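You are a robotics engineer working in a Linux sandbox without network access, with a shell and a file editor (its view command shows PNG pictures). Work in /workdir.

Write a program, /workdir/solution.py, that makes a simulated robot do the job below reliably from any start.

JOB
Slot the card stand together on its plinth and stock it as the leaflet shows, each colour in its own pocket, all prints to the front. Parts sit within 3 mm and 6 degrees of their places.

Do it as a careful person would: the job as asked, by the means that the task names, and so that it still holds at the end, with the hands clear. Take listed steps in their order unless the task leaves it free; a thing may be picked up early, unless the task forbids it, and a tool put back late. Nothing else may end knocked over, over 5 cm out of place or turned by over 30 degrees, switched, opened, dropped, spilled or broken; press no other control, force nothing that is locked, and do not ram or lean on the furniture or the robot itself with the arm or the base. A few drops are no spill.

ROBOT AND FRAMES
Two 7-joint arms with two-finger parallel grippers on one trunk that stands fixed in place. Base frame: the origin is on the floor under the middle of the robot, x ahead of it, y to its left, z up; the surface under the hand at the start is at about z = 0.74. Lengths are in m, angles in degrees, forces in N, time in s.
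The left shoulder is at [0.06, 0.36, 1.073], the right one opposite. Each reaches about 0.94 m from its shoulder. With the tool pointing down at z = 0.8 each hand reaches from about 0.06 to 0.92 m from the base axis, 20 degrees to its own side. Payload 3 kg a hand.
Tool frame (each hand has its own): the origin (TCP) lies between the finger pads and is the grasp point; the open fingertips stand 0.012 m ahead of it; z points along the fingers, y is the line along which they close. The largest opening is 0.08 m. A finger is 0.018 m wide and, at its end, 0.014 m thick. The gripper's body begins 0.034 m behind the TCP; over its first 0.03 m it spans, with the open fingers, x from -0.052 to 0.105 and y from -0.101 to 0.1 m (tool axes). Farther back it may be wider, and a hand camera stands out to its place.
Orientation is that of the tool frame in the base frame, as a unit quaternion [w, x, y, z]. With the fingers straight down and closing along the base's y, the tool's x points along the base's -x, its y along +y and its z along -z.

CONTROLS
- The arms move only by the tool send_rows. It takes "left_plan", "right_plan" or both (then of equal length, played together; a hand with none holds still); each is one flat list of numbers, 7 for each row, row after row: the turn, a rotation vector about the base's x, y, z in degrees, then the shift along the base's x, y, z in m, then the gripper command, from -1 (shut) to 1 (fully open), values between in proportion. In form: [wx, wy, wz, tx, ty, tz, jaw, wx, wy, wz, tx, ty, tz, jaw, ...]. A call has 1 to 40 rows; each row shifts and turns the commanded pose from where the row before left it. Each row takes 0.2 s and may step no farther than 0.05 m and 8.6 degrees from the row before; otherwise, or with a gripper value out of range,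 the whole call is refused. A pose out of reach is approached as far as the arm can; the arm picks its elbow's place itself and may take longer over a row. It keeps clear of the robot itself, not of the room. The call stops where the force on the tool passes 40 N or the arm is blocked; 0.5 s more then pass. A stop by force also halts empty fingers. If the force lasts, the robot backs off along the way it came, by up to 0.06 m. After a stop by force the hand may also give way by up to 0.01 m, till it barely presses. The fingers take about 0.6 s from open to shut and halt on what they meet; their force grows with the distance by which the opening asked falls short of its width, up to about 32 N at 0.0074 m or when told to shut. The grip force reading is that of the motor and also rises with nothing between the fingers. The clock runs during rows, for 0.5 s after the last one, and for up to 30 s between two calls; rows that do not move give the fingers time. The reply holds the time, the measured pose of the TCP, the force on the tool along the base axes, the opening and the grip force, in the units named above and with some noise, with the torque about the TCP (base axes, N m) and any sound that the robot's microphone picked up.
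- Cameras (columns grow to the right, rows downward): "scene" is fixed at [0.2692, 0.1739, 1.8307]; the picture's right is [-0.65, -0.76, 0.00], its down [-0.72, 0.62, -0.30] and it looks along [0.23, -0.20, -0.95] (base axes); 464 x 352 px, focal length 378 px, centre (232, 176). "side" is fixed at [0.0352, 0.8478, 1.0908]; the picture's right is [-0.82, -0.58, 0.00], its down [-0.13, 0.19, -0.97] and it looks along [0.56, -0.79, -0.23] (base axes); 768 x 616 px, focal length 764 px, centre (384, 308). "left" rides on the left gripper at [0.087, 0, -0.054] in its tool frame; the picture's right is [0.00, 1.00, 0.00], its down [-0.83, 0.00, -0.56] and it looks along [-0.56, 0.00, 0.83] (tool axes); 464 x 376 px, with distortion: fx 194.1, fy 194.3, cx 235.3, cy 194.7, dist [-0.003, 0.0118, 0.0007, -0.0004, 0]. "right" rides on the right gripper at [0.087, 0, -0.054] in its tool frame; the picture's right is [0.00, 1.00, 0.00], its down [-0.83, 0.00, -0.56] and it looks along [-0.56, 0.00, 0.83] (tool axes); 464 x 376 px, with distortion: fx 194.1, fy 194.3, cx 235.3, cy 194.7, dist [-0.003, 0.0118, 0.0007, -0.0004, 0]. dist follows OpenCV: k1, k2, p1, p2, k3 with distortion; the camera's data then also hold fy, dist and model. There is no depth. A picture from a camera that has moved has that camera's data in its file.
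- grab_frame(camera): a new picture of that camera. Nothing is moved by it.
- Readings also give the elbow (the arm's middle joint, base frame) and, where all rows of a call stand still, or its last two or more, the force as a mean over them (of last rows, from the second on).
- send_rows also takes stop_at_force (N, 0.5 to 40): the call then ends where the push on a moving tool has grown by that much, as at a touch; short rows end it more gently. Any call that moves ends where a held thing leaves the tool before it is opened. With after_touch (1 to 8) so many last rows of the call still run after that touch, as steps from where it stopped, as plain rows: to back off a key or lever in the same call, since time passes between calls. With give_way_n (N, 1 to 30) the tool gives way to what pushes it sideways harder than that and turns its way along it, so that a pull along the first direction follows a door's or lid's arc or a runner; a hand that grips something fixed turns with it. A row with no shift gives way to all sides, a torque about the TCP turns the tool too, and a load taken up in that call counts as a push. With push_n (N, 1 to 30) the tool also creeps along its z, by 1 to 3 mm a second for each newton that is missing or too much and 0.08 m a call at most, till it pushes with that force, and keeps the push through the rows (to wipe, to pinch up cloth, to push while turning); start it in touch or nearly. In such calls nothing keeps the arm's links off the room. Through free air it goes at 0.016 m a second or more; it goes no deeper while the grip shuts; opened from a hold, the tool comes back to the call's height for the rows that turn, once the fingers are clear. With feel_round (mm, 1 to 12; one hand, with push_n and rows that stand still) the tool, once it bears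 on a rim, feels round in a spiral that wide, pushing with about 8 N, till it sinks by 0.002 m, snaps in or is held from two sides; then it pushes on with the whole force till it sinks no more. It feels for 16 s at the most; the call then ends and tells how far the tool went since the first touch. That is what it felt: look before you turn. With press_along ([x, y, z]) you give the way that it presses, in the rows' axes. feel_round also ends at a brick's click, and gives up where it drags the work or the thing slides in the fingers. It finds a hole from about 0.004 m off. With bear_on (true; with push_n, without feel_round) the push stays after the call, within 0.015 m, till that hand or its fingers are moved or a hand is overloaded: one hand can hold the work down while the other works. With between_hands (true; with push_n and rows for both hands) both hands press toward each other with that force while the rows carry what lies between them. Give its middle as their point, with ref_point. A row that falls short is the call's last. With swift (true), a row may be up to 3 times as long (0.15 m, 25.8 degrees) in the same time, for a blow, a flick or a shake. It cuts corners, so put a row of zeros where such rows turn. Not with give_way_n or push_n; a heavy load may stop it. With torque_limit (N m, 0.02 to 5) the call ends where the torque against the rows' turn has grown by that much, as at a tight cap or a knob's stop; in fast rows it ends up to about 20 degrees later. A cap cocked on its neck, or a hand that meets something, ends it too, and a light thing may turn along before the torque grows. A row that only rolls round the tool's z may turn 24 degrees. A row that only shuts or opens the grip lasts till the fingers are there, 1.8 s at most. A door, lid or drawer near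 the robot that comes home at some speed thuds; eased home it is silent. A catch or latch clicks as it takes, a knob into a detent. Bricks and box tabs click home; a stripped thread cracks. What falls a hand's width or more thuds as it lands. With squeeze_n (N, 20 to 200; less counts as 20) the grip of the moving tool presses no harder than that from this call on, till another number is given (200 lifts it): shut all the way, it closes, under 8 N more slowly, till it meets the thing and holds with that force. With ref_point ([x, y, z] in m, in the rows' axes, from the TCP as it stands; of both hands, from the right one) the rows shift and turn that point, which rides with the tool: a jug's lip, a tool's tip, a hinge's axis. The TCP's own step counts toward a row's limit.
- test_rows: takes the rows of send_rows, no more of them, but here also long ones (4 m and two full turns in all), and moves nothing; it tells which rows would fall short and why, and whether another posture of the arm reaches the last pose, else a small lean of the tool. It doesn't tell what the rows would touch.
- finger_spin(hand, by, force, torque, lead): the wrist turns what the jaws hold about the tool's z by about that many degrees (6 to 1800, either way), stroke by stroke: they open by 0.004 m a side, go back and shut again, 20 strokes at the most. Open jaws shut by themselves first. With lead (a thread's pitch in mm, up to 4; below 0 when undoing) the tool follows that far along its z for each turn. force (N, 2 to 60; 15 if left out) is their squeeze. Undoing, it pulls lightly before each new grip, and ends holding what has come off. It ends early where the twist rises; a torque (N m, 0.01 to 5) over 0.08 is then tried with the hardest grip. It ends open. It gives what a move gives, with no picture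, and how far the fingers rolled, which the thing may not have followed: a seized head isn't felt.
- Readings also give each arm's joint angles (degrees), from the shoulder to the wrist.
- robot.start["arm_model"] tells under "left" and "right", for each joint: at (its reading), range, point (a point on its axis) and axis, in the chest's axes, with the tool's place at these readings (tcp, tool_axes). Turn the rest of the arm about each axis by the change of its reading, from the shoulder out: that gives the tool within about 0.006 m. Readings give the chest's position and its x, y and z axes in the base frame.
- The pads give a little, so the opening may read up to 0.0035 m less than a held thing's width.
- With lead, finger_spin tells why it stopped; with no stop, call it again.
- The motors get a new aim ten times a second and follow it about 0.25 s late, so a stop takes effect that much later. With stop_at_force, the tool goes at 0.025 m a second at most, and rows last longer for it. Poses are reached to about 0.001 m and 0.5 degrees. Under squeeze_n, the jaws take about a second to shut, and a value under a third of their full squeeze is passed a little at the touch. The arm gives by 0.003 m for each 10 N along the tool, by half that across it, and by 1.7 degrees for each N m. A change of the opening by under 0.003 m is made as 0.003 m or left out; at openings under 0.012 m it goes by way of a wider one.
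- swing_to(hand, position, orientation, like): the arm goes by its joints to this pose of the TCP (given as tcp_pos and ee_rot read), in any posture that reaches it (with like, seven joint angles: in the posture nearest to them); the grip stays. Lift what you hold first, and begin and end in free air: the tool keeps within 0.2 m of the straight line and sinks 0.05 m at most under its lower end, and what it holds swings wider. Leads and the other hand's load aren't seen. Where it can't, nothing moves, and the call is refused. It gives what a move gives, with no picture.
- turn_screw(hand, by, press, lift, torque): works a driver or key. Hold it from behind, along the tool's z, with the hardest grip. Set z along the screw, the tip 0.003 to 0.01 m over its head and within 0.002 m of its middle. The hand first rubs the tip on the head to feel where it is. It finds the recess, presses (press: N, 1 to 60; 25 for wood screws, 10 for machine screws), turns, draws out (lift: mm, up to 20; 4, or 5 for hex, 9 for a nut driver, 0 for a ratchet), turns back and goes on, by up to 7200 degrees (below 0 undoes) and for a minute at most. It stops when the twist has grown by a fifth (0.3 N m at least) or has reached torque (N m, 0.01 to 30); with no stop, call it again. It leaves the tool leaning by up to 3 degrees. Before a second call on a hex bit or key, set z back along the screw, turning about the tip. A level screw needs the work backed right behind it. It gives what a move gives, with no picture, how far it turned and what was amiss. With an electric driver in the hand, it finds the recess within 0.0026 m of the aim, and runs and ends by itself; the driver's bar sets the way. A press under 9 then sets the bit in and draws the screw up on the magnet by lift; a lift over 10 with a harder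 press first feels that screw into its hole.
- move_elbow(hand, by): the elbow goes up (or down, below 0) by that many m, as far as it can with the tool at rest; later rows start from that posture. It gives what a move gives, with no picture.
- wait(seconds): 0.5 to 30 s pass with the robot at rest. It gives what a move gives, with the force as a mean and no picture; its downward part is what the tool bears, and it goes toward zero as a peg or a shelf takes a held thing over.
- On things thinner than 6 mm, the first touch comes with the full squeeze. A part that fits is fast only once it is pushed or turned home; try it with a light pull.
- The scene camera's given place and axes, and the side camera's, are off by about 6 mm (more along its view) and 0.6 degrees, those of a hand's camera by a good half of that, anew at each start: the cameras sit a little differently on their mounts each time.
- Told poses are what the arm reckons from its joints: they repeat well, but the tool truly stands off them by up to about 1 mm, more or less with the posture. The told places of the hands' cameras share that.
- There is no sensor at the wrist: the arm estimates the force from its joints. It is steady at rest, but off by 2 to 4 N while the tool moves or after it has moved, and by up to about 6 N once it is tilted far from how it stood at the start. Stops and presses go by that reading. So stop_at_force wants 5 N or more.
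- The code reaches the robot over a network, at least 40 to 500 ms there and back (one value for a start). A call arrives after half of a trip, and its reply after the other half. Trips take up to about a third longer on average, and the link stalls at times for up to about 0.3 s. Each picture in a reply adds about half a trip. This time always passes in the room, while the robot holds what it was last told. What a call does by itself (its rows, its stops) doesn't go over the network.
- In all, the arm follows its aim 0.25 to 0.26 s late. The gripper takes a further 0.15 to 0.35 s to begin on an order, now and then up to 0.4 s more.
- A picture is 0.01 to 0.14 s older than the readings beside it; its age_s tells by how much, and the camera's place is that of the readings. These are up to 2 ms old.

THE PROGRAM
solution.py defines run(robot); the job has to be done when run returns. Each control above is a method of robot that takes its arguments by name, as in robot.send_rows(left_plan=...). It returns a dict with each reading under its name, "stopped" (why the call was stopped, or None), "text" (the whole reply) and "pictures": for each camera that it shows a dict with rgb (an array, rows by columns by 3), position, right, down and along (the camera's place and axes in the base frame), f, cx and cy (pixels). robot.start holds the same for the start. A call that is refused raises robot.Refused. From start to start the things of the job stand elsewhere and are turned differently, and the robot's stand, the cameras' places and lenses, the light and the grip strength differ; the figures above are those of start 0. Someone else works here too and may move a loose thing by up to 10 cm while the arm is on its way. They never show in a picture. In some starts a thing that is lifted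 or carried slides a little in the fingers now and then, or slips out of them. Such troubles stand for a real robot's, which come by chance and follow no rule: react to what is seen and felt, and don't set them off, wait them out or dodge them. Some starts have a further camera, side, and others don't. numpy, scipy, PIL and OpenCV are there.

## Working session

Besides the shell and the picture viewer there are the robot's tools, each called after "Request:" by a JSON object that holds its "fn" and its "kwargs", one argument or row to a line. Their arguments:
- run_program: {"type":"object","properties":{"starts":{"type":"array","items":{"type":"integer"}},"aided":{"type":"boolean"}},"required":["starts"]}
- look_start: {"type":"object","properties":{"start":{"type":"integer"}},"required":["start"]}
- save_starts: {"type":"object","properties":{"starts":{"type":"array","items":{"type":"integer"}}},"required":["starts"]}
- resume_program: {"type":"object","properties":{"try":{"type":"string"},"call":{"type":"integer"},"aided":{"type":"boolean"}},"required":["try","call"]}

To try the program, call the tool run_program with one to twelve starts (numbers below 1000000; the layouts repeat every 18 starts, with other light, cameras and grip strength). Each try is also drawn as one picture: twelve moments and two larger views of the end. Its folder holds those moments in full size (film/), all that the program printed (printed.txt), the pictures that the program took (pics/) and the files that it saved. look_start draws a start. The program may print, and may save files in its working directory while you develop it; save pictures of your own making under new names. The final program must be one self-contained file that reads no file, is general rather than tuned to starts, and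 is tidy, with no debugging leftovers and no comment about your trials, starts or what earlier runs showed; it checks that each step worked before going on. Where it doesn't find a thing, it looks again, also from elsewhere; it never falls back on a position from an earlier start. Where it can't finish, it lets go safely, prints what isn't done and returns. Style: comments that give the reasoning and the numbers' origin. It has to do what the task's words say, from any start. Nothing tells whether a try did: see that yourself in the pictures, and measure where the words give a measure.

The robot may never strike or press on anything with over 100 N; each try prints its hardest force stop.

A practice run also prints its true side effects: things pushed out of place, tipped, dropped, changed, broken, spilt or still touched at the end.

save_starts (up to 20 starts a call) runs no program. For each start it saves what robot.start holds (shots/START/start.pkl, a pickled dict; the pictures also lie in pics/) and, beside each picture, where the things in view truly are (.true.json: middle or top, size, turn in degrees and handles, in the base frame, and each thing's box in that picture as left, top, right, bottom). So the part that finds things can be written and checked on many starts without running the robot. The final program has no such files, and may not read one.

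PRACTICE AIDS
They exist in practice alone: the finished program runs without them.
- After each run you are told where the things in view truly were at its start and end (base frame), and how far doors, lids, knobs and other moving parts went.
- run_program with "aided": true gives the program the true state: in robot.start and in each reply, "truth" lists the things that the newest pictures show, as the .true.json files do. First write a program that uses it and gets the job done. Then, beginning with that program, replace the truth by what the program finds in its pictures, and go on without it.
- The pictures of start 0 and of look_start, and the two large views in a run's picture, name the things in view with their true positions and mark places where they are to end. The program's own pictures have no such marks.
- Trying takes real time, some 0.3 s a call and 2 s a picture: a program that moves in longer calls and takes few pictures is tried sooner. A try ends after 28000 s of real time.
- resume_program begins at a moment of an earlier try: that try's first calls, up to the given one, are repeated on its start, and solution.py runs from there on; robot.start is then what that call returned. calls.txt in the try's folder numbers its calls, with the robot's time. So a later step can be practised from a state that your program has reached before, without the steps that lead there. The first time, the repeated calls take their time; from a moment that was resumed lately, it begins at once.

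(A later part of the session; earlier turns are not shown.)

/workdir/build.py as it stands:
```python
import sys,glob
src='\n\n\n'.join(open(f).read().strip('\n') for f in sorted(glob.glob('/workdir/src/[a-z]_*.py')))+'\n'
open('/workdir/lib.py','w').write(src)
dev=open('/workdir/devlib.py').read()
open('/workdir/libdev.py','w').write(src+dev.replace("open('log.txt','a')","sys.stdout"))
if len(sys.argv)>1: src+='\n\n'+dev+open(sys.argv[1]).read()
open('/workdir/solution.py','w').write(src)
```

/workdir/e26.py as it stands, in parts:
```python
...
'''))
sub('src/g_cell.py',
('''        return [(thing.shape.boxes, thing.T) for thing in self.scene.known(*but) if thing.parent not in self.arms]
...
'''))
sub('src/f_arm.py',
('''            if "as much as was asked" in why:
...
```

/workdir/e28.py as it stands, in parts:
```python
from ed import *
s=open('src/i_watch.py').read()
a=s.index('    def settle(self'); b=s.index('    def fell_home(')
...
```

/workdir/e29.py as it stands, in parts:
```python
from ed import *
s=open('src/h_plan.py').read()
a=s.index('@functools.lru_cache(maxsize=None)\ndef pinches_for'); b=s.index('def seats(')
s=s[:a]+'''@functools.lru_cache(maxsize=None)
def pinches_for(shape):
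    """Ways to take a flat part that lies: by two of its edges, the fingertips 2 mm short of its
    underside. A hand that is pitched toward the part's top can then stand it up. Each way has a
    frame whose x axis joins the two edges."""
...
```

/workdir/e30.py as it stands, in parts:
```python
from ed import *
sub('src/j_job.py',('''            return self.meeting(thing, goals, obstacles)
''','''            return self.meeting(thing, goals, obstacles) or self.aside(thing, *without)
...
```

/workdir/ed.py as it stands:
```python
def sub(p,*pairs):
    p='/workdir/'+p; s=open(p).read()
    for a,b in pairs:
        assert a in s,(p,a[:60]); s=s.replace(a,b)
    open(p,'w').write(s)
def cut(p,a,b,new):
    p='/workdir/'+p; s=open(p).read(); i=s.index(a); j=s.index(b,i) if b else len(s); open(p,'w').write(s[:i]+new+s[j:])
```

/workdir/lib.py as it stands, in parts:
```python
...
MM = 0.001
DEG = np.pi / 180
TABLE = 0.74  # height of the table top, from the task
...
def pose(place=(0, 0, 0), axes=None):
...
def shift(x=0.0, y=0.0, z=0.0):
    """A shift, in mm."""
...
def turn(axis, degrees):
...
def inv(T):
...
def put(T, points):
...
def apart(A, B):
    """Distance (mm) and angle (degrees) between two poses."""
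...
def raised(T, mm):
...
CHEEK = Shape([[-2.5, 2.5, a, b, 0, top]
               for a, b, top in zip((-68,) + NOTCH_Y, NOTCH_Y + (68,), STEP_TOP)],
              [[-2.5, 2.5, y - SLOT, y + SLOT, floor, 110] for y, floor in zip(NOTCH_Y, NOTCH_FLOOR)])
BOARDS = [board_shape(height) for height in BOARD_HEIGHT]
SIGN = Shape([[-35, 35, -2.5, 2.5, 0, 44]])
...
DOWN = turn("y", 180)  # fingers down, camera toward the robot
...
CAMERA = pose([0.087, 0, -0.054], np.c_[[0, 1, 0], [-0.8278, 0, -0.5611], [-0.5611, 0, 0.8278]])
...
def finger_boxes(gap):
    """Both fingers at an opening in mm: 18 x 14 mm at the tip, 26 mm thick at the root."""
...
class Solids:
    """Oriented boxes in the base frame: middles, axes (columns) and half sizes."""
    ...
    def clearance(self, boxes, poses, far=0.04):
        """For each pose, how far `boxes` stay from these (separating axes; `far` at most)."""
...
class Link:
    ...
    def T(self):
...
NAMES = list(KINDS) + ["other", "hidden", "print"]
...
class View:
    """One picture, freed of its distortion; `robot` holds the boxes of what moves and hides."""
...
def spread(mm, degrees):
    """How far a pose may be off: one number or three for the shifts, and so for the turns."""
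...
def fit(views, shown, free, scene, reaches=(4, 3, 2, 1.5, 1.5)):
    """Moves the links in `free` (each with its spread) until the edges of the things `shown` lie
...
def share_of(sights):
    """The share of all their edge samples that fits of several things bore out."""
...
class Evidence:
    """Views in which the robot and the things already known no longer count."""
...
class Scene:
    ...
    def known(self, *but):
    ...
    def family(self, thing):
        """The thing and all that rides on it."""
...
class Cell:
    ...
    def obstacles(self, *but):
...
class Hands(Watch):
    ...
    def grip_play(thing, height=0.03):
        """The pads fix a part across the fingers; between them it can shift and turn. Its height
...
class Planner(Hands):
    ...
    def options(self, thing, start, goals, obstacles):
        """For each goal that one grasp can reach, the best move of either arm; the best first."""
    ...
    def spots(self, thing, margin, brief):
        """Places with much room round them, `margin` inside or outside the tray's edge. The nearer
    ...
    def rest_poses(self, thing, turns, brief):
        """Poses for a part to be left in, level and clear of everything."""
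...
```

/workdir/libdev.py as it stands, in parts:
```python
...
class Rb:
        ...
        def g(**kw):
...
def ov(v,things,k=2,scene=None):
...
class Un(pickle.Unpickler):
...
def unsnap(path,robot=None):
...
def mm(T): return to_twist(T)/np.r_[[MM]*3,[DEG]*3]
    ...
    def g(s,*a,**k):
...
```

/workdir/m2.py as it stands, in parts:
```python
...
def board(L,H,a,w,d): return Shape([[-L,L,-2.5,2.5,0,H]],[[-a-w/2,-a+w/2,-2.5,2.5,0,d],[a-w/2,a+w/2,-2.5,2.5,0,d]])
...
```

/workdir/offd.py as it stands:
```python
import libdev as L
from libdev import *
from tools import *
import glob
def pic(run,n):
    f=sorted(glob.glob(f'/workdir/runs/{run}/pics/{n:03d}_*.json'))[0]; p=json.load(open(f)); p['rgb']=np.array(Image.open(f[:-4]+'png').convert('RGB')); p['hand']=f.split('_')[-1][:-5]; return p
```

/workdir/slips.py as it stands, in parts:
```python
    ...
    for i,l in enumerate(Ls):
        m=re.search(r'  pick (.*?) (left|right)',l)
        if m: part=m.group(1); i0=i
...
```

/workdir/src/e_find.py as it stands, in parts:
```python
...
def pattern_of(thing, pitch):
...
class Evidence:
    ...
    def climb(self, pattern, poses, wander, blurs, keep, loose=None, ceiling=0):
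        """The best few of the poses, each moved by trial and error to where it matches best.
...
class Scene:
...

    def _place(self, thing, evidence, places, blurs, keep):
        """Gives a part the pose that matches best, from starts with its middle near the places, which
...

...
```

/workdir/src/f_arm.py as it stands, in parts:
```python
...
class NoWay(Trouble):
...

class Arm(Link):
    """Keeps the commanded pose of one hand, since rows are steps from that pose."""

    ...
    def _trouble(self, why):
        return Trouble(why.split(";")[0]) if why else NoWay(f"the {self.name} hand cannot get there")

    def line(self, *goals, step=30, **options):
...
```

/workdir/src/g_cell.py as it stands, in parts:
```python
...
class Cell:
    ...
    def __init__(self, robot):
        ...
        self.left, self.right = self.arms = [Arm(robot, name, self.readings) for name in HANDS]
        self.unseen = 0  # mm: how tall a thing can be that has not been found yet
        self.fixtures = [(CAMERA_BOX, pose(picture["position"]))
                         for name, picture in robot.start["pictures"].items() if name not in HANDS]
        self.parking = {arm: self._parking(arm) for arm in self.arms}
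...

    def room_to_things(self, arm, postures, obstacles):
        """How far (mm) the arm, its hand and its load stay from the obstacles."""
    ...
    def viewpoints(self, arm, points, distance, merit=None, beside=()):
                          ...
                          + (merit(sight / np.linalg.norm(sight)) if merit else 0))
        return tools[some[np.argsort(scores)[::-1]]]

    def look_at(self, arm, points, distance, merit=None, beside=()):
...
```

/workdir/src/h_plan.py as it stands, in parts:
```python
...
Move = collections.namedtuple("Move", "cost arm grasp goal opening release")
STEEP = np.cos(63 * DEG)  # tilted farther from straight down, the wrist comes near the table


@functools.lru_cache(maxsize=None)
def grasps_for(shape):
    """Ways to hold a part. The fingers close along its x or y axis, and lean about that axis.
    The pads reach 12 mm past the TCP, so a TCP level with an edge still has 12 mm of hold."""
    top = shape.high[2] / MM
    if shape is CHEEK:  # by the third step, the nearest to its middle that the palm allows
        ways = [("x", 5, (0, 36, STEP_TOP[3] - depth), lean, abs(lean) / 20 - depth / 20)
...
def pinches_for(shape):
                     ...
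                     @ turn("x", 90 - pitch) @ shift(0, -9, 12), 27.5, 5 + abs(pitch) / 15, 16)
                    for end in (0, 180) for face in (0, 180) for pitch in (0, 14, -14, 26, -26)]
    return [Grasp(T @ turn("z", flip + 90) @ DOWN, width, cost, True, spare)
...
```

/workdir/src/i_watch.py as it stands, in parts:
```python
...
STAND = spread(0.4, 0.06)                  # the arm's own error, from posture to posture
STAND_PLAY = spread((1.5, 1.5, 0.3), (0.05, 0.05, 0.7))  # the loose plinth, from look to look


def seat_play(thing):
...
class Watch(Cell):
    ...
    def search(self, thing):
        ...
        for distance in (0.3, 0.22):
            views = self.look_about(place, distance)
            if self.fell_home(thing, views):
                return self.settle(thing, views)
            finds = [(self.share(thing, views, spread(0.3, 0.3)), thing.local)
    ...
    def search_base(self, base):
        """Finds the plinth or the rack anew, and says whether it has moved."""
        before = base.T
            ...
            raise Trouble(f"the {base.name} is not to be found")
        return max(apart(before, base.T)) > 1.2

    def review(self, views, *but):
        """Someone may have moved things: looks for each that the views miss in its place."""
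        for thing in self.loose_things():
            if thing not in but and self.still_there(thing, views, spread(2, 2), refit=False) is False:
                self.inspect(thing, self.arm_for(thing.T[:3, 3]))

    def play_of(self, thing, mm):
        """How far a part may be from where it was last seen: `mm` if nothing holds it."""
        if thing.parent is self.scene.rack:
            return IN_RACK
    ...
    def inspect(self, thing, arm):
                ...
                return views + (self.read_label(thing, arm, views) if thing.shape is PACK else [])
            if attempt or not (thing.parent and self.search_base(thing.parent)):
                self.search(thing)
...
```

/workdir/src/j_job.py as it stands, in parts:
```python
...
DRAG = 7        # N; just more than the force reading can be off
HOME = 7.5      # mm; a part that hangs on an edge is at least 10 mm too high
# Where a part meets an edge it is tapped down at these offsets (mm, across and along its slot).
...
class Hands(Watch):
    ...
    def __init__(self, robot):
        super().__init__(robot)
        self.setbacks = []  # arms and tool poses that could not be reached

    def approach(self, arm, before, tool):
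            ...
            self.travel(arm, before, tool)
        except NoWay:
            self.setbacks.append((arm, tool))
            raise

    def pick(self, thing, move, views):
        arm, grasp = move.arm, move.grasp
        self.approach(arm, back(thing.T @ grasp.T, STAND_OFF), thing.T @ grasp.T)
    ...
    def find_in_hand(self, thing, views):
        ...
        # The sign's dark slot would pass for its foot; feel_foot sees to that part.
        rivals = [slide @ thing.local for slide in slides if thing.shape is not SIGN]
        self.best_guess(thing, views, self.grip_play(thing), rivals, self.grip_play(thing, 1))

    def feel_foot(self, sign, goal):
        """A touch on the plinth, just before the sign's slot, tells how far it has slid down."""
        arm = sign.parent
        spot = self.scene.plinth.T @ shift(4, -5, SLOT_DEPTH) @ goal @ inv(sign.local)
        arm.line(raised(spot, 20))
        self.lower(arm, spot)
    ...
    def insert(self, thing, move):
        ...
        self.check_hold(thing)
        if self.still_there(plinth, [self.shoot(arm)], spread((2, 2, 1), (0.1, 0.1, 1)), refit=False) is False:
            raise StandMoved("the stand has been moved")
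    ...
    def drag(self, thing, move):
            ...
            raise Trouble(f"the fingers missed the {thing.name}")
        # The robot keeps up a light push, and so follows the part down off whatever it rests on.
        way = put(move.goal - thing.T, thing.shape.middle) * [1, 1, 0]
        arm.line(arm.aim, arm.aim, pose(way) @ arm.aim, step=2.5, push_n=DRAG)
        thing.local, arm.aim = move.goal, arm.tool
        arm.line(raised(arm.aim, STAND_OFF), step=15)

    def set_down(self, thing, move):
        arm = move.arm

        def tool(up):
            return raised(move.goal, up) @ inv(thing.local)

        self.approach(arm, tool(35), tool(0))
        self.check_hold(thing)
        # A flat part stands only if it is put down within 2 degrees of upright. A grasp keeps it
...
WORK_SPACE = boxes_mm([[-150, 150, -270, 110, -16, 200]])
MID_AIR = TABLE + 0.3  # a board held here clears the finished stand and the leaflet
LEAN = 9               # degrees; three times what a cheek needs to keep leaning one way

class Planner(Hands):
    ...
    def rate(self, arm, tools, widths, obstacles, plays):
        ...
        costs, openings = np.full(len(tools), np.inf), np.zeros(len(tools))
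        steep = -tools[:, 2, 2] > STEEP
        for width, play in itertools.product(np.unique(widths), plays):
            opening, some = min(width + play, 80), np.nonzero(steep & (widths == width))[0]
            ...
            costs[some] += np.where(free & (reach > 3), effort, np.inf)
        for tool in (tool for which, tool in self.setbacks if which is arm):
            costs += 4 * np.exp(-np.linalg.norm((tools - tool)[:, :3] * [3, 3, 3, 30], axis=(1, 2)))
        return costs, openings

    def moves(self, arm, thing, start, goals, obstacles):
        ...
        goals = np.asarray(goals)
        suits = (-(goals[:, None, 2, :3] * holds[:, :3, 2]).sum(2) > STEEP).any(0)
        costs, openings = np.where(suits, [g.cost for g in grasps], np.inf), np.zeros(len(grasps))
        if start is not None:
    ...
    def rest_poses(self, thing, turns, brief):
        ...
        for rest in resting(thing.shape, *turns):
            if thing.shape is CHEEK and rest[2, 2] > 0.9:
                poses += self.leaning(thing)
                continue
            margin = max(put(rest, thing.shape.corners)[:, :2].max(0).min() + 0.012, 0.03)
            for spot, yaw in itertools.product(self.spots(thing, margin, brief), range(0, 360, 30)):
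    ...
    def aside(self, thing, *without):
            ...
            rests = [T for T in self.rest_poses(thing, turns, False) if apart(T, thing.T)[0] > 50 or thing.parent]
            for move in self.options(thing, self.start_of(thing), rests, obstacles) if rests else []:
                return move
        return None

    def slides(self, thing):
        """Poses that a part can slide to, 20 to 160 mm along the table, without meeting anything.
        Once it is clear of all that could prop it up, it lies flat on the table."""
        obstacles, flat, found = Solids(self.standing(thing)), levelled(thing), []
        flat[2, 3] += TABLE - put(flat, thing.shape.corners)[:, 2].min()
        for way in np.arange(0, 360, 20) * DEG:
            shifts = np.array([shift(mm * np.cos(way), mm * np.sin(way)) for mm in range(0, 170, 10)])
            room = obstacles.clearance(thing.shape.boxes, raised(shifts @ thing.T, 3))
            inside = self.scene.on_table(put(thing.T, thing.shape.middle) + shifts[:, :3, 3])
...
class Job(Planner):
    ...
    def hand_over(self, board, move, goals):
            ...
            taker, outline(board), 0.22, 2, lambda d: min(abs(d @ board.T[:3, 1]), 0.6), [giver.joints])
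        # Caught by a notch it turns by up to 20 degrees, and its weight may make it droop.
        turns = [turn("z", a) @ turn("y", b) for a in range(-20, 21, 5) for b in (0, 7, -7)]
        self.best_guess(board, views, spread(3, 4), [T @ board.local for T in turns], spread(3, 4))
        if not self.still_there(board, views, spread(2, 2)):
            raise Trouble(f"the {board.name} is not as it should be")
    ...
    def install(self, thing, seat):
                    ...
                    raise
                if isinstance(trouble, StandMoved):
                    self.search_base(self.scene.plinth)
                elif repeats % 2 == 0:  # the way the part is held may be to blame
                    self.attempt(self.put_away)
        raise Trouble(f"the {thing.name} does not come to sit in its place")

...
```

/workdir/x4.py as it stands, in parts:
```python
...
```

```bash
cd /workdir && cat > t110.py <<'E'
from offd import *
L.note=lambda *a:None
import sys
for f in sys.argv[1:]:
    J,_=unsnap(f); S=J.scene
    t=next(x for x in map(J.load,J.arms) if x); arm=t.parent
    print(t.name,arm.name,mm(t.local),mm(t.local@arm.grasp.T))
    ob=J.obstacles(t)
    for axis, angles in (("x", [0]), ("x", [90, -90]), ("y", [90, -90]), ("y", [180])):
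        turns=[turn(axis,a) for a in angles]; R=J.rest_poses(t,turns,False)
        print(axis,angles,len(R),len(J.options(t,None,R,ob)) if R else 0)
    print([np.round(s,2) for s in J.spots(t,0.06,False)])
    print([np.round(s,2) for s in J.spots(t,0.06,True)])
E
python t110.py runs/054_start97/s0488_rec.pkl runs/054_start100/s0670_rec.pkl; sed -n '/^class Evidence/,/^class Outlines/p' src/e_find.py; sed -n '/^def pattern_of/,/^def flat_patch/p' src/e_find.py
```

```text
board 3 left [-42.73  78.34   9.11  82.73 -46.96 -45.99] [ 0.74  0.48 -2.89  1.09 -1.32  0.56]
x [0] 42 0
x [90, -90] 72 0
y [90, -90] 156 0
y [180] 42 0
[array([ 0.62, -0.07,  0.74]), array([0.62, 0.15, 0.74]), array([0.74, 0.33, 0.74]), array([0.71, 0.45, 0.74]), array([ 0.43, -0.52,  0.74]), array([ 0.65, -0.52,  0.74]), array([ 0.68, -0.3 ,  0.74])]
[array([ 0.62, -0.07,  0.74]), array([0.62, 0.15, 0.74]), array([0.74, 0.33, 0.74]), array([0.71, 0.45, 0.74]), array([ 0.43, -0.52,  0.74]), array([ 0.65, -0.52,  0.74]), array([ 0.68, -0.3 ,  0.74])]
board 4 left [ 38.52  77.22   2.87 -63.75  98.46 -84.9 ] [-0.44 -2.22 -4.43  1.72 -2.13  1.57]
x [0] 40 0
x [90, -90] 46 0
y [90, -90] 168 0
y [180] 40 0
[array([ 0.62, -0.4 ,  0.74]), array([0.8 , 0.45, 0.74]), array([ 0.8 , -0.37,  0.74]), array([ 0.49, -0.42,  0.74])]
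[array([0.38, 0.24, 0.74]), array([ 0.62, -0.4 ,  0.74]), array([0.8 , 0.45, 0.74]), array([ 0.8 , -0.37,  0.74]), array([ 0.49, -0.42,  0.74])]
class Evidence:
    """Views in which the robot and the things already known no longer count."""

    def __init__(self, views, known=(), colour=None):
        self.views, self.kinds, self.maps = views, [], {}
        for view in views:
            kinds, robot = view.kinds.copy(), view.cover(view.robot)
            dark = self._dark_patches(view) if colour == "dark" else np.zeros_like(robot)
            kinds[view.shows("dark") & (colour == "dark")] = NAMES.index("other")
            kinds[dark] = NAMES.index("dark")
            # The sign may lie on the plinth or lean on the front board; on all else, dark is shadow.
            order = {PLINTH: 0, BOARDS[0]: 2, SIGN: 3}
            for thing in sorted(known, key=lambda thing: order.get(thing.shape, 1)):
                covered = view.cover(Solids([(thing.shape.hull, thing.T)]))
                own = view.shows(thing.colour, "white", "pale", "other", "dark") | (thing.shape is LEAFLET)
                kinds[covered & own] = HIDDEN
                if thing.shape in (PLINTH, BOARDS[0]):
                    kinds[covered & dark] = NAMES.index("dark")
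            if colour in PACK_COLOURS:
                framed = self._framed((kinds == NAMES.index(colour)) & ~robot)
                kinds[framed & ~view.shows(*PACK_COLOURS, "mat")] = NAMES.index("print")
            elif colour == "white":
                framed = self._framed(view.shows("mat")) | self._framed(view.shows("brown"))
                kinds[framed & view.shows("white", "pale") & (kinds != HIDDEN)] = NAMES.index("print")
            kinds[robot] = HIDDEN
            self.kinds.append(kinds)

    @staticmethod
    def _dark_patches(view):
        """Dark areas that could be the sign: no thin shadows, and nothing far wider than it ever looks."""
        def tidied(mask, operation, size):
            return cv2.morphologyEx(np.uint8(mask), operation, np.ones((size, size))) > 0

        dark = view.shows("dark", "white") & (view.rgb.max(2) < GLEAM)
        dark = tidied(tidied(dark, cv2.MORPH_OPEN, 3), cv2.MORPH_CLOSE, 7)  # that fills the lettering in
        count, patches = cv2.connectedComponents(np.uint8(dark))
        return dark & (np.bincount(patches.ravel(), minlength=count) < 6000)[patches]

    @staticmethod
    def _framed(mask):
        """The convex hulls of the mask's patches, with gaps of up to 6 pixels bridged."""
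        framed = np.zeros(mask.shape, np.uint8)
        count, patches = cv2.connectedComponents(cv2.dilate(np.uint8(mask), np.ones((7, 7))))
        for i in np.nonzero(np.bincount(patches[mask], minlength=count) > 40)[0]:
            cv2.fillConvexPoly(framed, cv2.convexHull(cv2.findNonZero(np.uint8(mask & (patches == i)))), 1)
        return framed > 0

    def match(self, pattern, poses, blur):
        """For each pose, the area (m2) that bears the pattern out, less the area against it."""
        key = pattern.tables, blur
        if key not in self.maps:
            self.maps.clear()  # they are large, so only the latest are kept
            self.maps[key] = [np.stack([cv2.GaussianBlur(np.float32(table)[kinds], (0, 0), blur)
                                        for table in pattern.tables]) for kinds in self.kinds]
        gain = np.zeros(len(poses))
        for view, layers in zip(self.views, self.maps[key]):
            C = (view.base.T @ poses).astype(np.float32)
            points = C[:, :3, :3] @ pattern.points.T + C[:, :3, 3:]
            facing = -((C[:, :3, :3] @ pattern.normals.T) * points).sum(1) / np.sqrt((points ** 2).sum(1))
            depth = np.maximum(points[:, 2], 0.01)
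            u, v = [(points[:, a] / depth * view.focal[a] + view.centre[a] + 0.5).astype(np.int32) for a in (0, 1)]
            inside = (u >= 0) & (u < view.size[0]) & (v >= 0) & (v < view.size[1]) & (facing > 0)
            gain += (layers[pattern.layer, v * inside, u * inside] * facing * inside).sum(1)
        return gain

    def share(self, pattern, T):
        """Of the area that says something, the net share for the pattern; and that area per view."""
        either = copy.copy(pattern)
        either.tables = tuple(tuple(map(abs, table)) for table in pattern.tables)
        area = self.match(either, T[None], 0.7)[0]
        return self.match(pattern, T[None], 0.7)[0] / max(area, 1e-9), area / len(self.views)

    def likely_places(self, colours, region, height, count):
        """Places in the region ((x0, x1), (y0, y1)) where most views show one of the colours."""
        lattice = np.insert(grid(region, 0.015), 2, height, axis=2)
        places = lattice.reshape(-1, 3)
        heat, sights = np.zeros(len(places)), np.full(len(places), 1.5)  # one view alone proves little
        for view, kinds in zip(self.views, self.kinds):
            masks = np.stack([np.isin(kinds, [NAMES.index(c) for c in colours]), kinds != HIDDEN], 2)
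            found = cv2.remap(cv2.GaussianBlur(np.float32(masks), (0, 0), 7),
                              np.float32(view.project(lattice)), None, cv2.INTER_NEAREST)
            heat += np.sqrt(found[..., 0].ravel())
            sights += found[..., 1].ravel()
        return places[np.argsort(-heat / sights)[:count]]

    def climb(self, pattern, poses, wander, blurs, keep, loose=None, ceiling=0):
        """The best few of the poses, each moved by trial and error to where it matches best.
        `wander` is the spread of the first trials, about the base axes. A `loose` shape rests
        with its lowest corner between the table and the ceiling (m) over it."""
        random = np.random.default_rng(0)
        for blur in blurs:
            gain = np.concatenate([self.match(pattern, poses[i:i + 1000], blur) for i in range(0, len(poses), 1000)])
            poses = poses[np.argsort(-gain)[:keep]]
            for shrink in (1, 0.8, 0.6, 0.5):
                moves = from_twist(random.normal(size=(len(poses), 16, 6)) * wander * shrink * blur / blurs[0]
                                   * (random.random((len(poses), 16, 6)) < 0.6) * (np.arange(16) > 0)[:, None])
                trials = np.repeat(poses[:, None], 16, 1)
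                trials[..., :3, :3] = moves[..., :3, :3] @ trials[..., :3, :3]
                trials[..., :3, 3] += moves[..., :3, 3]
                if loose:
                    foot = (trials[..., 2, :3] @ loose.corners.T).min(-1) + trials[..., 2, 3] - TABLE
                    trials[..., 2, 3] += np.clip(foot, 0, ceiling) - foot
                gain = self.match(pattern, trials.reshape(-1, 4, 4), blur).reshape(-1, 16)
                poses = trials[np.arange(len(poses)), gain.argmax(1)]
            keep = max(keep // 2, 2)
        return poses[np.argsort(-gain.max(1))]


class Outlines(Evidence):
def pattern_of(thing, pitch):
    points, normals = thing.shape.skin(pitch)
    strokes = np.float32([(a + (b - a) * (i + 0.5) / count, (b - a) / count, *faces)
                          for a, b, *faces in thing.shape.edges
                          for count in [round(np.linalg.norm(b - a) / (pitch * MM))] for i in range(count)])
    if thing.colour == "white":  # the table is white too, so it counts in full only on darker ground
        return Pattern((points, normals, merits("white", worth=0.2, print=1)), strokes=strokes)
    if thing.shape is SIGN:  # shadows are dark too, but do not end where it does
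        margin = Shape([[-46, 46, -1, 1, -11, 55]], [[-39, 39, -1, 1, -4, 48]]).skin(pitch)
        return Pattern((points, normals, merits("dark", white=-0.5)), (*margin, only("dark", -0.7)), strokes=strokes)
    if thing.shape is not PACK:
        return Pattern((points, normals, merits(thing.colour)), strokes=strokes)
    # The label is 64 x 86 mm, white with flowers in the pack's colour. White counts for it only
    # where the colour frames it ("print"), or the table would be taken for a label.
    front = normals[:, 1] < 0
    label = front & (abs(points[:, 0]) < 32 * MM) & (abs(points[:, 2]) < 43 * MM)
    tables = (merits(thing.colour, print=-0.2), merits(thing.colour, print=0.6, white=-0.5, pale=-0.4),
              merits(thing.colour, worth=0.5, print=1, white=-0.1, pale=-0.1, brown=-0.6))
    return Pattern(*[(points[part], normals[part], table)
                     for part, table in zip((~front, front & ~label, label), tables)], strokes=strokes)


def flat_patch(boxes, pitch, table, cut=()):
```

```bash
cd /workdir && cat runs/0[2-5]*/log.txt | grep -o "stopped.*" | sed -E 's/[0-9.]+/N/g; s/left|right/X/g' | cut -c1-120 | sort | uniq -c | sort -rn | head -14; cat > t111.py <<'E'
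# false alarms of a check on rack and plinth in the views of inspect / look_about
from offd import *
import sys
L.note=lambda *a:None
n=0
for r in sys.argv[1:]:
  for d in sorted(glob.glob(f'runs/{r}*')):
    for f in sorted(glob.glob(d+'/s*_i_*.pkl')+glob.glob(d+'/s*_about.pkl')):
        try: J,V=unsnap(f)
        except Exception as e: print('skip',f,e); break
        S=J.scene; out=[]
        for b in (S.rack,S.plinth):
            before=b.local
            s=fit(V,S.family(b),{b:spread((2,2,.3),(.1,.1,1))},S.known()).values(); d_=apart(before,b.local); b.local=before
            sh,c=share_of(s),sum(c for _,c in s); n+=c>=25
            if c>=25 and sh<0.6: out.append(f'{b.name} {sh:.2f}/{c:.0f} d{d_[0]:.1f}')
        if out: print(f[5:],out)
print(n)
E
time python t111.py 038_start7 038_start80 054_start99 053_start92 2>&1 | tail -70
```

```text
   1594 stopped in row N (X hand): the force on the tool changed by as much as was asked; the commanded pose now lies on the row
     34 stopped in row N (X hand): the held thing X the tool
     31 stopped in row N (X hand): the held thing X the tool; the commanded pose is now the measured one stopped in row N (X han
     23 stopped in row N (X hand): the force on the tool passed its limit at N N (the readings are from after the stop); the com
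     22 stopped in row N (X hand): the force on the tool passed its limit at N N (the readings are from after the stop)
     21 stopped (X hand): the held thing X the tool
     11 stopped (X hand): the held thing X the tool; the commanded pose is now the measured one stopped (X hand):the held thing 
      9 stopped (X hand): the held thing X the tool; the commanded pose is now the measured one heard:thud stopped (X hand):the 
      4 stopped in row N (X hand): the arm was blocked (forearm on something outside); the commanded pose is now the measured on
      4 stopped in row N (X hand): the arm was blocked (forearm on something outside)
      2 stopped in row N (X hand): the arm was blocked; the commanded pose is now the measured one the X forearm leant on someth
      2 stopped in row N (X hand): the arm was blocked
      2 stopped in row N (X hand): it sank and bears again, or is held from two sides; the commanded pose is now the measured on
      1 stopped in row N (X hand): the held thing X the tool; the commanded pose is now the measured one heard:thud stopped in r
038_start80/s0494_about.pkl ['plinth 0.60/801 d2.8']
038_start80/s0499_i_board2.pkl ['rack 0.53/158 d2.0', 'plinth 0.52/485 d2.5']
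038_start80/s0503_i_board2.pkl ['plinth 0.45/647 d1.7']
038_start80/s0508_i_board2.pkl ['plinth 0.50/777 d2.7']
038_start80/s0514_i_board2.pkl ['plinth 0.48/787 d2.7']
038_start80/s0520_i_board2.pkl ['plinth 0.49/783 d2.8']
038_start80/s0526_i_board2.pkl ['plinth 0.49/782 d2.8']
054_start99/s0115_about.pkl ['rack 0.27/1114 d0.4']
054_start99/s0119_i_cheek1.pkl ['rack 0.37/301 d1.1']
054_start99/s0124_i_cheek1.pkl ['rack 0.24/468 d2.1']
054_start99/s0130_i_cheek1.pkl ['rack 0.24/471 d0.8']
054_start99/s0136_i_cheek1.pkl ['rack 0.25/323 d1.9']
054_start99/s0171_about.pkl ['rack 0.24/309 d2.2']
054_start99/s0175_i_cheek1.pkl ['rack 0.22/233 d0.8']
054_start99/s0217_about.pkl ['rack 0.20/1211 d0.9']
053_start92/s0262_about.pkl ['rack 0.26/1310 d1.3']
053_start92/s0272_about.pkl ['rack 0.25/1073 d3.7']
053_start92/s0276_i_cheek2.pkl ['rack 0.16/573 d1.8']
053_start92/s0298_about.pkl ['rack 0.22/1067 d0.2']
053_start92/s0304_i_cheek2.pkl ['rack 0.21/573 d1.1']
053_start92/s0310_i_cheek2.pkl ['rack 0.15/756 d0.5']
053_start92/s0320_i_cheek2.pkl ['rack 0.17/700 d0.9']
053_start92/s0340_about.pkl ['rack 0.16/1234 d0.8']
053_start92/s0344_i_cheek2.pkl ['rack 0.10/296 d1.2']
053_start92/s0350_i_cheek2.pkl ['rack 0.24/416 d3.0']
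053_start92/s0373_about.pkl ['rack 0.16/1079 d1.5']
053_start92/s0380_i_cheek2.pkl ['rack 0.27/410 d1.4']
053_start92/s0439_about.pkl ['rack 0.18/1300 d1.2']
053_start92/s0443_i_cheek2.pkl ['rack 0.11/753 d2.0']
053_start92/s0462_about.pkl ['rack 0.18/1436 d1.0']
053_start92/s0477_about.pkl ['rack 0.18/1362 d1.8']
053_start92/s0493_about.pkl ['rack 0.18/1361 d0.3']
053_start92/s0497_i_cheek2.pkl ['rack 0.13/671 d0.6']
053_start92/s0519_about.pkl ['rack 0.17/1355 d1.0']
053_start92/s0525_i_cheek2.pkl ['rack 0.21/765 d1.7']
053_start92/s0536_i_cheek2.pkl ['rack 0.19/650 d1.2']
259
real	1m17.525s
user	1m17.807s
sys	0m0.740s
```

```bash
cd /workdir && grep -l "arm was blocked" runs/*/log.txt; grep -h "arm was blocked" runs/0[3-5]*/log.txt | grep -v TROUBLE | cut -c1-260 | head
```

```text
runs/023_start40/log.txt
```

```bash
cd /workdir && cp -r src src_bak11 && cat > e31.py <<'E'
from ed import sub
sub('src/f_arm.py',
('''class Arm(Link):
''','''class Bump(Trouble):
    """An arm has met something that should not have been there."""


class Arm(Link):
'''),
('''        return Trouble(why.split(";")[0]) if why else NoWay(f"the {self.name} hand cannot get there")
''','''        if "passed its limit" in (why or "") or "blocked" in (why or ""):
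            return Bump(f"the {self.name} arm has bumped into something", self.tool[:3, 3])
        return Trouble(why.split(";")[0]) if why else NoWay(f"the {self.name} hand cannot get there")
'''),
('''    """An arm has met something that should not have been there."""
''','''    """An arm has met something that should not have been there."""

    def __init__(self, text, place):
        super().__init__(text)
        self.place = place
'''))
sub('src/g_cell.py',
('''        self.unseen = 0  # mm: how tall a thing can be that has not been found yet
''','''        self.unseen = 0     # mm: how tall a thing can be that has not been found yet
        self.setbacks = []  # arms and tool poses that did not work out
'''),
('''    def room_to_things(self''','''    def dislike(self, arm, tools):
        """A cost for tool poses within about 30 mm and 15 degrees of a setback."""
        return sum(4 * np.exp(-np.linalg.norm((tools - tool)[:, :3] * [3, 3, 3, 30], axis=(1, 2)))
                   for which, tool in self.setbacks if which is arm)

    def room_to_things(self'''),
('''        return tools[some[np.argsort(scores)[::-1]]]
''','''        return tools[some[np.argsort(self.dislike(arm, tools[some]) - np.array(scores))]]
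'''),
('''            except NoWay:
                continue
            if arm.opening''','''            except NoWay:
                continue
            except Bump:
                self.setbacks.append((arm, tool))
                raise
            if arm.opening'''))
sub('src/i_watch.py',
('''            views = self.look_about(place, distance)
            if self.fell_home''','''            views = self.look_about(place, distance)
            self.review_bases(views)
            if self.fell_home'''),
('''        """Finds the plinth or the rack anew, and says whether it has moved."""''',
 '''        """Finds the plinth or the rack anew, and returns how far it has moved (mm or degrees)."""'''),
('''        return max(apart(before, base.T)) > 1.2

''','''        return max(apart(before, base.T))

    def review_bases(self, views):
        """Finds the rack or the plinth anew if the views miss it; returns how far one has moved."""
        moved = 0
        for base in (self.scene.rack, self.scene.plinth):
            if self.still_there(base, views, BASE_PLAY, 0.45, refit=False) is False:
                moved = max(moved, self.search_base(base))
        return moved

'''),
('''        """Someone may have moved things: looks for each that the views miss in its place."""
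''','''        """Things may have been moved: looks for each that the views miss in its place."""
        self.review_bases(views)
'''),
('''(thing.parent and self.search_base(thing.parent)):''','''(thing.parent and self.search_base(thing.parent) > 1.2):'''),
('''# the loose plinth, from look to look
''','''# the loose plinth, from look to look
BASE_PLAY = spread((2, 2, 0.3), (0.1, 0.1, 1))           # the same for a quick check in any view
'''))
sub('src/e_find.py',
('''    def _place(self''','''    def matches_near(self, thing, views, starts):
        """The few poses, of those near the starts, that colour and edges bear out best."""
        evidence = Outlines(views, self.known(thing, self.tray, self.rack), thing.colour)
        return evidence.climb(pattern_of(thing, 10), starts, spread(1.5, 2.5), (5, 3, 1.5), 24)

    def _place(self'''))
sub('src/j_job.py',
('''        self.setbacks = []  # arms and tool poses that could not be reached
''','''        self.snags = []  # parts, and the ways that they would not be dragged
'''),
('''        except NoWay:
            self.setbacks.append((arm, tool))
            raise

    def pick''','''        except (NoWay, Bump):
            self.setbacks.append((arm, tool))
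            raise

    def pick'''),
('''        rivals = [slide @ thing.local for slide in slides if thing.shape is not SIGN]
        self.best_guess''','''        rivals = [slide @ thing.local for slide in slides if thing.shape is not SIGN]
        if arm.grasp.pinch and thing.shape in BOARDS:
            # Caught by a notch a board turns by up to 20 degrees, and its weight may swing it far down.
            swings = [shift(z=10) @ turn("y", droop) @ turn("z", twist) @ shift(z=-10)
                      for droop in range(-84, 85, 6) for twist in range(-20, 21, 5)]
            starts = arm.tool @ np.array(swings) @ inv(arm.grasp.T)
            rivals = inv(arm.tool) @ self.scene.matches_near(thing, views, starts)
        self.best_guess'''),
('''spread((2, 2, 1), (0.1, 0.1, 1)), refit=False) is False:''','''BASE_PLAY, refit=False) is False:'''),
('''        # The robot keeps up a light push, and so follows the part down off whatever it rests on.
        way = put(move.goal - thing.T, thing.shape.middle) * [1, 1, 0]
        arm.line(arm.aim, arm.aim, pose(way) @ arm.aim, step=2.5, push_n=DRAG)
        thing.local, arm.aim = move.goal, arm.tool
        arm.line(raised(arm.aim, STAND_OFF), step=15)
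''','''        way = put(move.goal - thing.T, thing.shape.middle) * [1, 1, 0]
        # A part may catch on the rack or the plinth and take that along, so there it goes by stages.
        bases = Solids([solid for solid in self.standing(*self.scene.shelves, *self.scene.packs, self.scene.tray,
                                                         self.scene.leaflet, thing)])
        staged = bases.clearance(thing.shape.boxes, thing.T)[0] < 3 * MM
        stage = way * min(DRAG_STAGE / np.linalg.norm(way), 1) if staged else way
        # The robot keeps up a light push, and so follows the part down off whatever it rests on.
        arm.line(arm.aim, arm.aim, pose(stage) @ arm.aim, step=2.5, push_n=DRAG)
        thing.local, arm.aim = pose(stage) @ thing.T if staged else move.goal, arm.tool
        arm.line(raised(arm.aim, STAND_OFF), step=15)
        if staged and self.review_bases(self.look_about(arm.tool[:3, 3], 0.3)) > 10:
            self.snags.append((thing, way / np.linalg.norm(way)))
'''),
('''HOME = 7.5 ''','''DRAG_STAGE = 0.024  # two such stages still leave a thing within the task's 5 cm of its place
HOME = 7.5 '''),
('''        for tool in (tool for which, tool in self.setbacks if which is arm):
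            costs += 4 * np.exp(-np.linalg.norm((tools - tool)[:, :3] * [3, 3, 3, 30], axis=(1, 2)))
        return costs, openings
''','''        return costs + self.dislike(arm, tools), openings
'''),
('''        steep = -tools[:, 2, 2] > STEEP
''','''        steep = steep_enough(tools)
'''),
('''        suits = (-(goals[:, None, 2, :3] * holds[:, :3, 2]).sum(2) > STEEP).any(0)
''','''        suits = steep_enough(goals[:, None] @ holds).any(0)
'''),
('''            if thing.shape is CHEEK and rest[2, 2] > 0.9:
                poses += self.leaning(thing)
                continue
''','''            leaning = self.leaning(thing) if thing.shape is CHEEK and rest[2, 2] > 0.9 else []
            if leaning:
                poses += leaning
                continue
'''),
('''            for move in self.options(thing, self.start_of(thing), rests, obstacles) if rests else []:
                return move
        return None
''','''            for move in self.options(thing, self.start_of(thing), rests, obstacles) if rests else []:
                return move
        if thing.parent in self.arms:  # however it hangs, it can be let down on open ground
            rests = [raised(T, 8) for T in self.rest_poses(thing, [DOWN @ thing.local], False)]
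            for move in self.options(thing, None, rests, obstacles) if rests else []:
                return move
        return None
'''),
('''        for way in np.arange(0, 360, 20) * DEG:
            shifts = np.array([shift(mm * np.cos(way), mm * np.sin(way)) for mm in range(0, 170, 10)])
''','''        for way in (turn("z", yaw)[:3, 0] for yaw in range(0, 360, 20)):
            if any(part is thing and way @ snag > 0.55 for part, snag in self.snags):
                continue
            shifts = np.array([pose(way * mm * MM) for mm in range(0, 170, 10)])
'''),
('''        # Caught by a notch it turns by up to 20 degrees, and its weight may make it droop.
        turns = [turn("z", a) @ turn("y", b) for a in range(-20, 21, 5) for b in (0, 7, -7)]
        self.best_guess(board, views, spread(3, 4), [T @ board.local for T in turns], spread(3, 4))
''','''        self.find_in_hand(board, views)
'''),
('''                if isinstance(trouble, StandMoved):
                    self.search_base(self.scene.plinth)
                elif repeats''','''                if isinstance(trouble, StandMoved):
                    self.attempt(self.search_base, self.scene.plinth)
                elif isinstance(trouble, Bump):
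                    self.attempt(lambda: self.review(self.look_about(trouble.place, 0.3)))
                elif repeats'''))
sub('src/h_plan.py',
('''STEEP = np.cos(63 * DEG)  # tilted farther from straight down, the wrist comes near the table

''','''STEEP = np.cos(63 * DEG)  # tilted farther from straight down, the wrist comes near the table
MID_AIR = TABLE + 0.3     # a board held here clears the finished stand and the leaflet


def steep_enough(tools):
    """In mid-air the hand may lie level, and a little more."""
    return -tools[..., 2, 2] > np.where(tools[..., 2, 3] > MID_AIR - 0.07, -0.2, STEEP)

'''),
('''for pitch in (0, 14, -14, 26, -26)]''','''for pitch in (0, 14, -14)]'''))
sub('src/j_job.py',('''MID_AIR = TABLE + 0.3  # a board held here clears the finished stand and the leaflet
LEAN = 9               # degrees''','''LEAN = 9  # degrees'''))
E
python e31.py && python build.py x4.py && cat > t112.py <<'E'
# in-hand search for drooped boards, on the pictures of a failed hand-over
from offd import *
L.note=lambda *a:None
ims=[]
for run,snapn,pics in (('054_start97','s0517_rec',(566,568,570)),('054_start100','s0702_rec',(758,760,763))):
    J,_=unsnap(f'runs/{run}/{snapn}.pkl'); S=J.scene; J.snags=[]
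    t=next(x for x in map(J.load,J.arms) if x); g=t.parent; V=[]
    for n in pics:
        p=pic(run,n); arm=getattr(J,p['hand'])
        Tc=pose(p['position'],np.array([p['right'],p['down'],p['along']]).T); tool=Tc@inv(CAMERA)
        sol=[(np.r_[OWN_PALM,finger_boxes(g.gap if arm is g else 80)],tool)]+([(hand_boxes(g.gap),g.tool)] if arm is not g else [])
        V.append(View(p,arm.mount,Solids(sol)))
    t0=time.time(); b=t.local; J.find_in_hand(t,V); print(run,time.time()-t0,mm(t.local@g.grasp.T),J.share(t,V,spread(2,2)))
    ims+=[ov(v,[t],1,S.known()) for v in V]
    goals=J.goals(t,t.seat); ob=J.obstacles(t)
    t0=time.time(); tk=J.taking(J.other(g),t,t.T,g.joints,goals,ob,5); print(' take now',tk and tk.cost, t.T[2,:3])
    m=J.meeting(t,goals,ob); print(' meeting',m and (m.cost,(m.goal@inv(t.local))[:3,2],m.goal[2,:3]),time.time()-t0)
    m=J.aside(t); print(' aside',m and (m.cost,m.goal[:3,3],m.goal[2,:3]))
cv2.imwrite('v/a.png',np.vstack([np.hstack(ims[i:i+3]) for i in range(0,len(ims),3)])[...,::-1])
E
python t112.py
```

```text
054_start97 1.9169790744781494 [ -8.54  -1.53  -0.06  -3.78  26.49 -12.96] 0.6933701657458563
 take now 3.0881032262299466 [ 0.24 -0.97  0.09]
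 meeting (np.float64(1.3296470156154774), array([-0.66, -0.52, -0.54]), array([ 0.  , -0.85,  0.53])) 3.7608096599578857
 aside (np.float64(0.6439017414319648), array([0.67, 0.44, 0.8 ]), array([ 0.12, -0.9 , -0.42]))
054_start100 1.9879639148712158 [-0.71 -4.08 -4.29  0.88 -3.65  1.11] 0.40993788819875776
 take now 4.495061736132646 [-0.01  0.79  0.62]
 meeting (np.float64(0.828336491518145), array([ 0.4 ,  0.08, -0.91]), array([0.  , 0.85, 0.53])) 10.119848489761353
 aside (np.float64(0.9776765575611204), array([0.76, 0.47, 0.76]), array([-0.08,  0.99,  0.15]))
```

View /workdir/v/a.png

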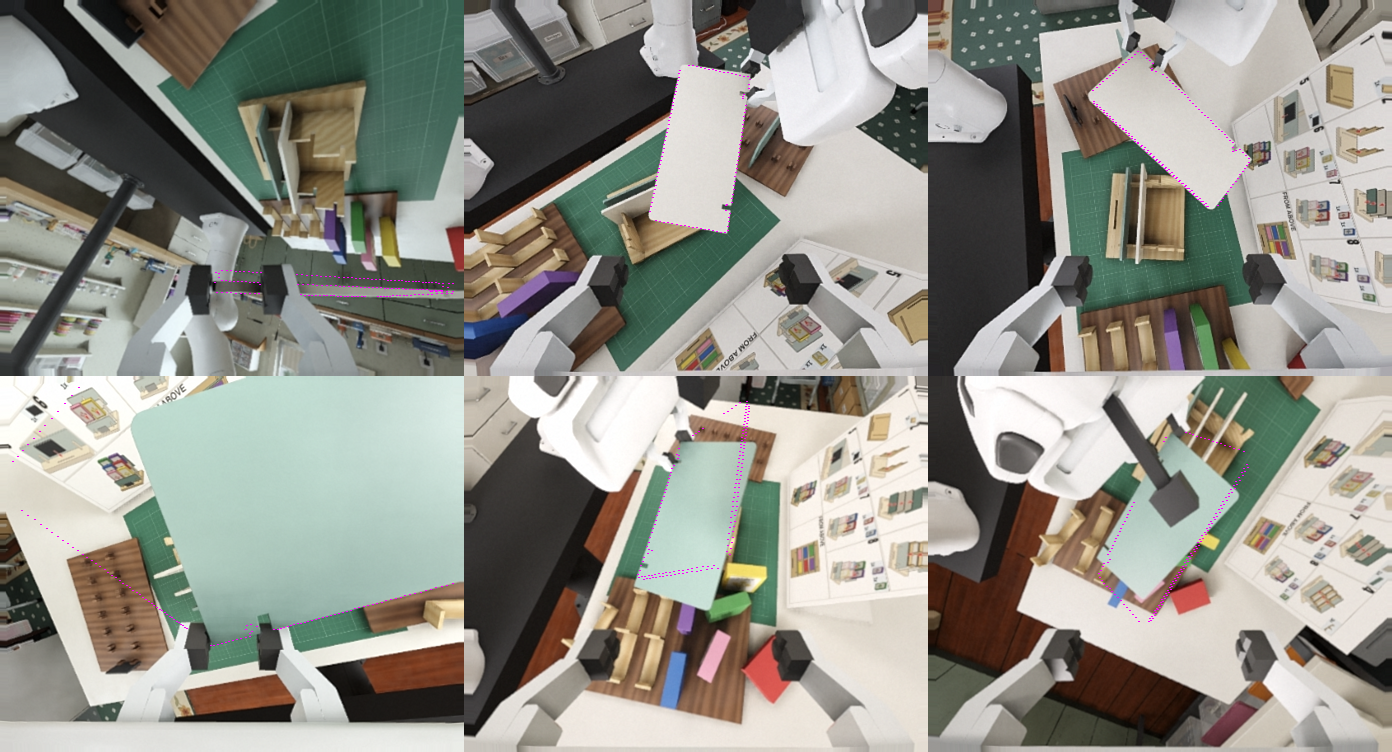

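```bash
cd /workdir && cat > t113.py <<'E'
from offd import *
L.note=lambda *a:None
ims=[]
for run,snapn,pics in (('054_start100','s0702_rec',(758,760,763)),):
    J,_=unsnap(f'runs/{run}/{snapn}.pkl'); S=J.scene; J.snags=[]
    t=next(x for x in map(J.load,J.arms) if x); g=t.parent; V=[]
    for n in pics:
        p=pic(run,n); arm=getattr(J,p['hand'])
        Tc=pose(p['position'],np.array([p['right'],p['down'],p['along']]).T); tool=Tc@inv(CAMERA)
        sol=[(np.r_[OWN_PALM,finger_boxes(g.gap if arm is g else 80)],tool)]+([(hand_boxes(g.gap),g.tool)] if arm is not g else [])
        V.append(View(p,arm.mount,Solids(sol)))
    swings = [shift(z=10) @ turn("y", droop) @ turn("z", twist) @ shift(z=-10) for droop in range(-84, 85, 6) for twist in range(-20, 21, 5)]
    starts = g.tool @ np.array(swings) @ inv(g.grasp.T)
    R=S.matches_near(t,V,starts)
    for T in R:
        t.local=inv(g.tool)@T; a=mm(t.local@g.grasp.T); s=J.share(t,V,J.grip_play(t,1)); print(a,round(s,2),mm(t.local@g.grasp.T))
    t.local=inv(g.tool)@R[0]
    ims+=[ov(v,[t],1,S.known()) for v in V]
    E=Evidence(V,S.known(t,S.tray,S.rack),t.colour)
    ims+=[np.repeat((k==NAMES.index(t.colour))[...,None]*255,3,2).astype(np.uint8) for k in E.kinds]
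cv2.imwrite('v/a.png',np.vstack([np.hstack(ims[i:i+3]) for i in range(0,len(ims),3)])[...,::-1])
E
python t113.py
```

```text
[ 12.46  -3.06   2.65  -5.97 -54.52  15.34] 0.52 [ 14.8   -2.03  -2.17  -8.08 -54.7   13.86]
[  7.92  -1.3    9.54  -5.93 -53.83  14.93] 0.47 [  8.9   -0.86   0.78  -5.95 -47.94  13.76]
[ 11.6   -3.15   2.49  -4.44 -51.69  15.7 ] 0.52 [ 13.84  -1.93  -1.98  -7.01 -52.86  14.06]
[  5.7   -0.51  11.05  -7.53 -53.95  13.88] 0.48 [  8.99  -0.85   0.81  -6.18 -48.41  13.71]
[  9.39  -0.55   7.07  -5.49 -56.07  14.04] 0.32 [  8.89  -1.4    2.97  -8.03 -50.16  13.64]
[ 10.23  -1.12   4.66  -7.98 -53.73  14.37] 0.52 [ 14.28  -1.9   -1.75  -8.34 -54.46  13.73]
```

View /workdir/v/a.png

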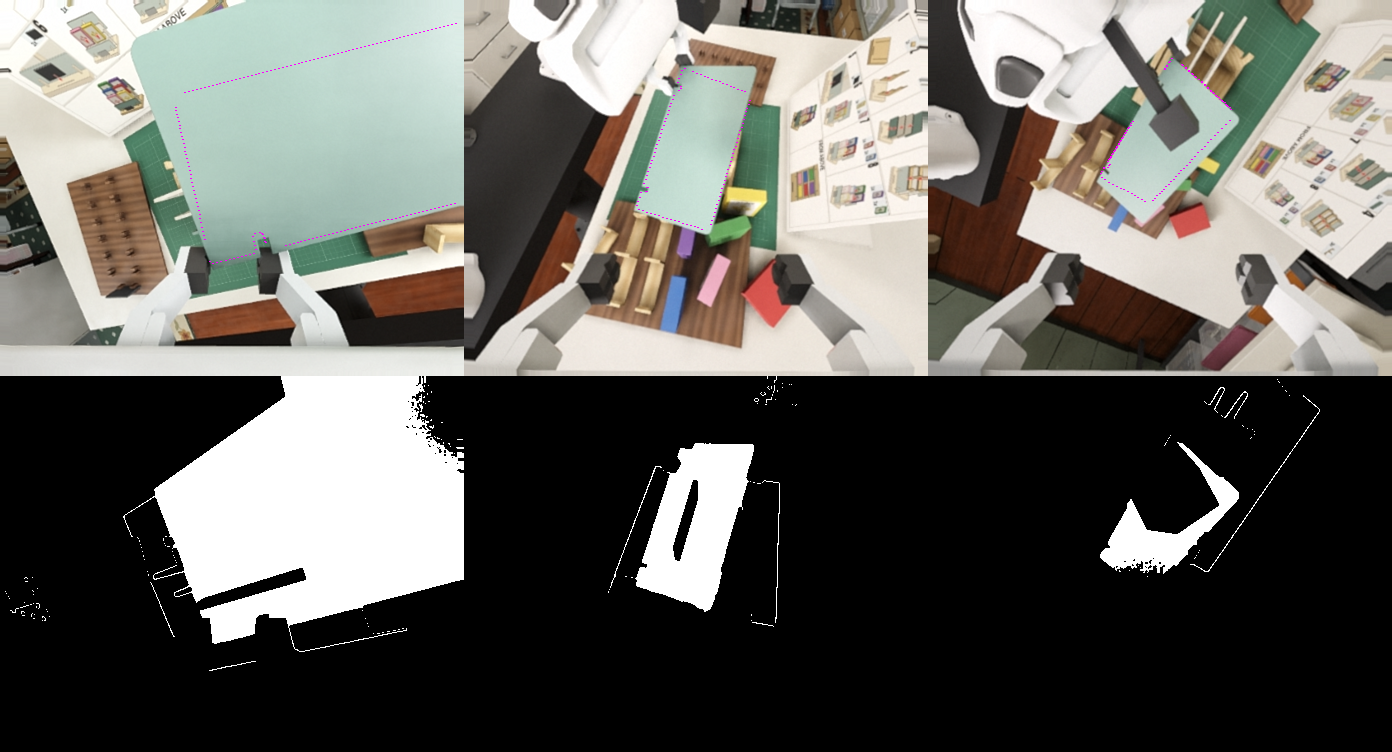

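```bash
cd /workdir && cat > e32.py <<'E'
from ed import sub
sub('src/e_find.py',
('''    def matches_near(self, thing, views, starts):
        """The few poses, of those near the starts, that colour and edges bear out best."""
        evidence = Outlines(views, self.known(thing, self.tray, self.rack), thing.colour)
        return evidence.climb(pattern_of(thing, 10), starts, spread(1.5, 2.5), (5, 3, 1.5), 24)

''',''))
sub('src/j_job.py',
('''        rivals = [slide @ thing.local for slide in slides if thing.shape is not SIGN]
        if arm.grasp.pinch and thing.shape in BOARDS:
            # Caught by a notch a board turns by up to 20 degrees, and its weight may swing it far down.
            swings = [shift(z=10) @ turn("y", droop) @ turn("z", twist) @ shift(z=-10)
                      for droop in range(-84, 85, 6) for twist in range(-20, 21, 5)]
            starts = arm.tool @ np.array(swings) @ inv(arm.grasp.T)
            rivals = inv(arm.tool) @ self.scene.matches_near(thing, views, starts)
''','''        rivals = [slide @ thing.local for slide in slides if thing.shape is not SIGN]
        if arm.grasp.pinch and thing.shape is not SIGN:
            # Its weight may swing a pinched part far down; caught by a notch, it also twists.
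            twists = range(-18, 19, 6) if arm.grasp.spare else [0]
            rivals += [shift(z=10) @ turn("y", droop) @ turn("z", twist) @ shift(z=-10) @ inv(arm.grasp.T)
                       for droop in range(-60, 61, 6) for twist in twists]
'''))
E
python e32.py && python build.py x4.py && python t112.py
```

```text
054_start97 27.161195516586304 [ -8.4   -1.69   0.11  -3.61  25.66 -12.97] 0.6906077348066298
 take now 3.0869084069355623 [ 0.24 -0.97  0.09]
 meeting (np.float64(1.3288696541521647), array([-0.66, -0.52, -0.54]), array([ 0.  , -0.85,  0.53])) 3.774212598800659
 aside (np.float64(0.6439029093659829), array([0.67, 0.44, 0.8 ]), array([ 0.12, -0.9 , -0.42]))
054_start100 31.530020236968994 [ 11.11  -0.31  -6.24   2.74 -29.27  14.54] 0.9197530864197531
 take now 3.9959811191601005 [0.29 0.92 0.25]
 meeting (np.float64(1.1212504357858417), array([-0.12, -0.71, -0.69]), array([0.  , 0.85, 0.53])) 4.641133785247803
 aside (np.float64(0.670443788262369), array([0.77, 0.41, 0.79]), array([ 0.12,  0.96, -0.24]))
```

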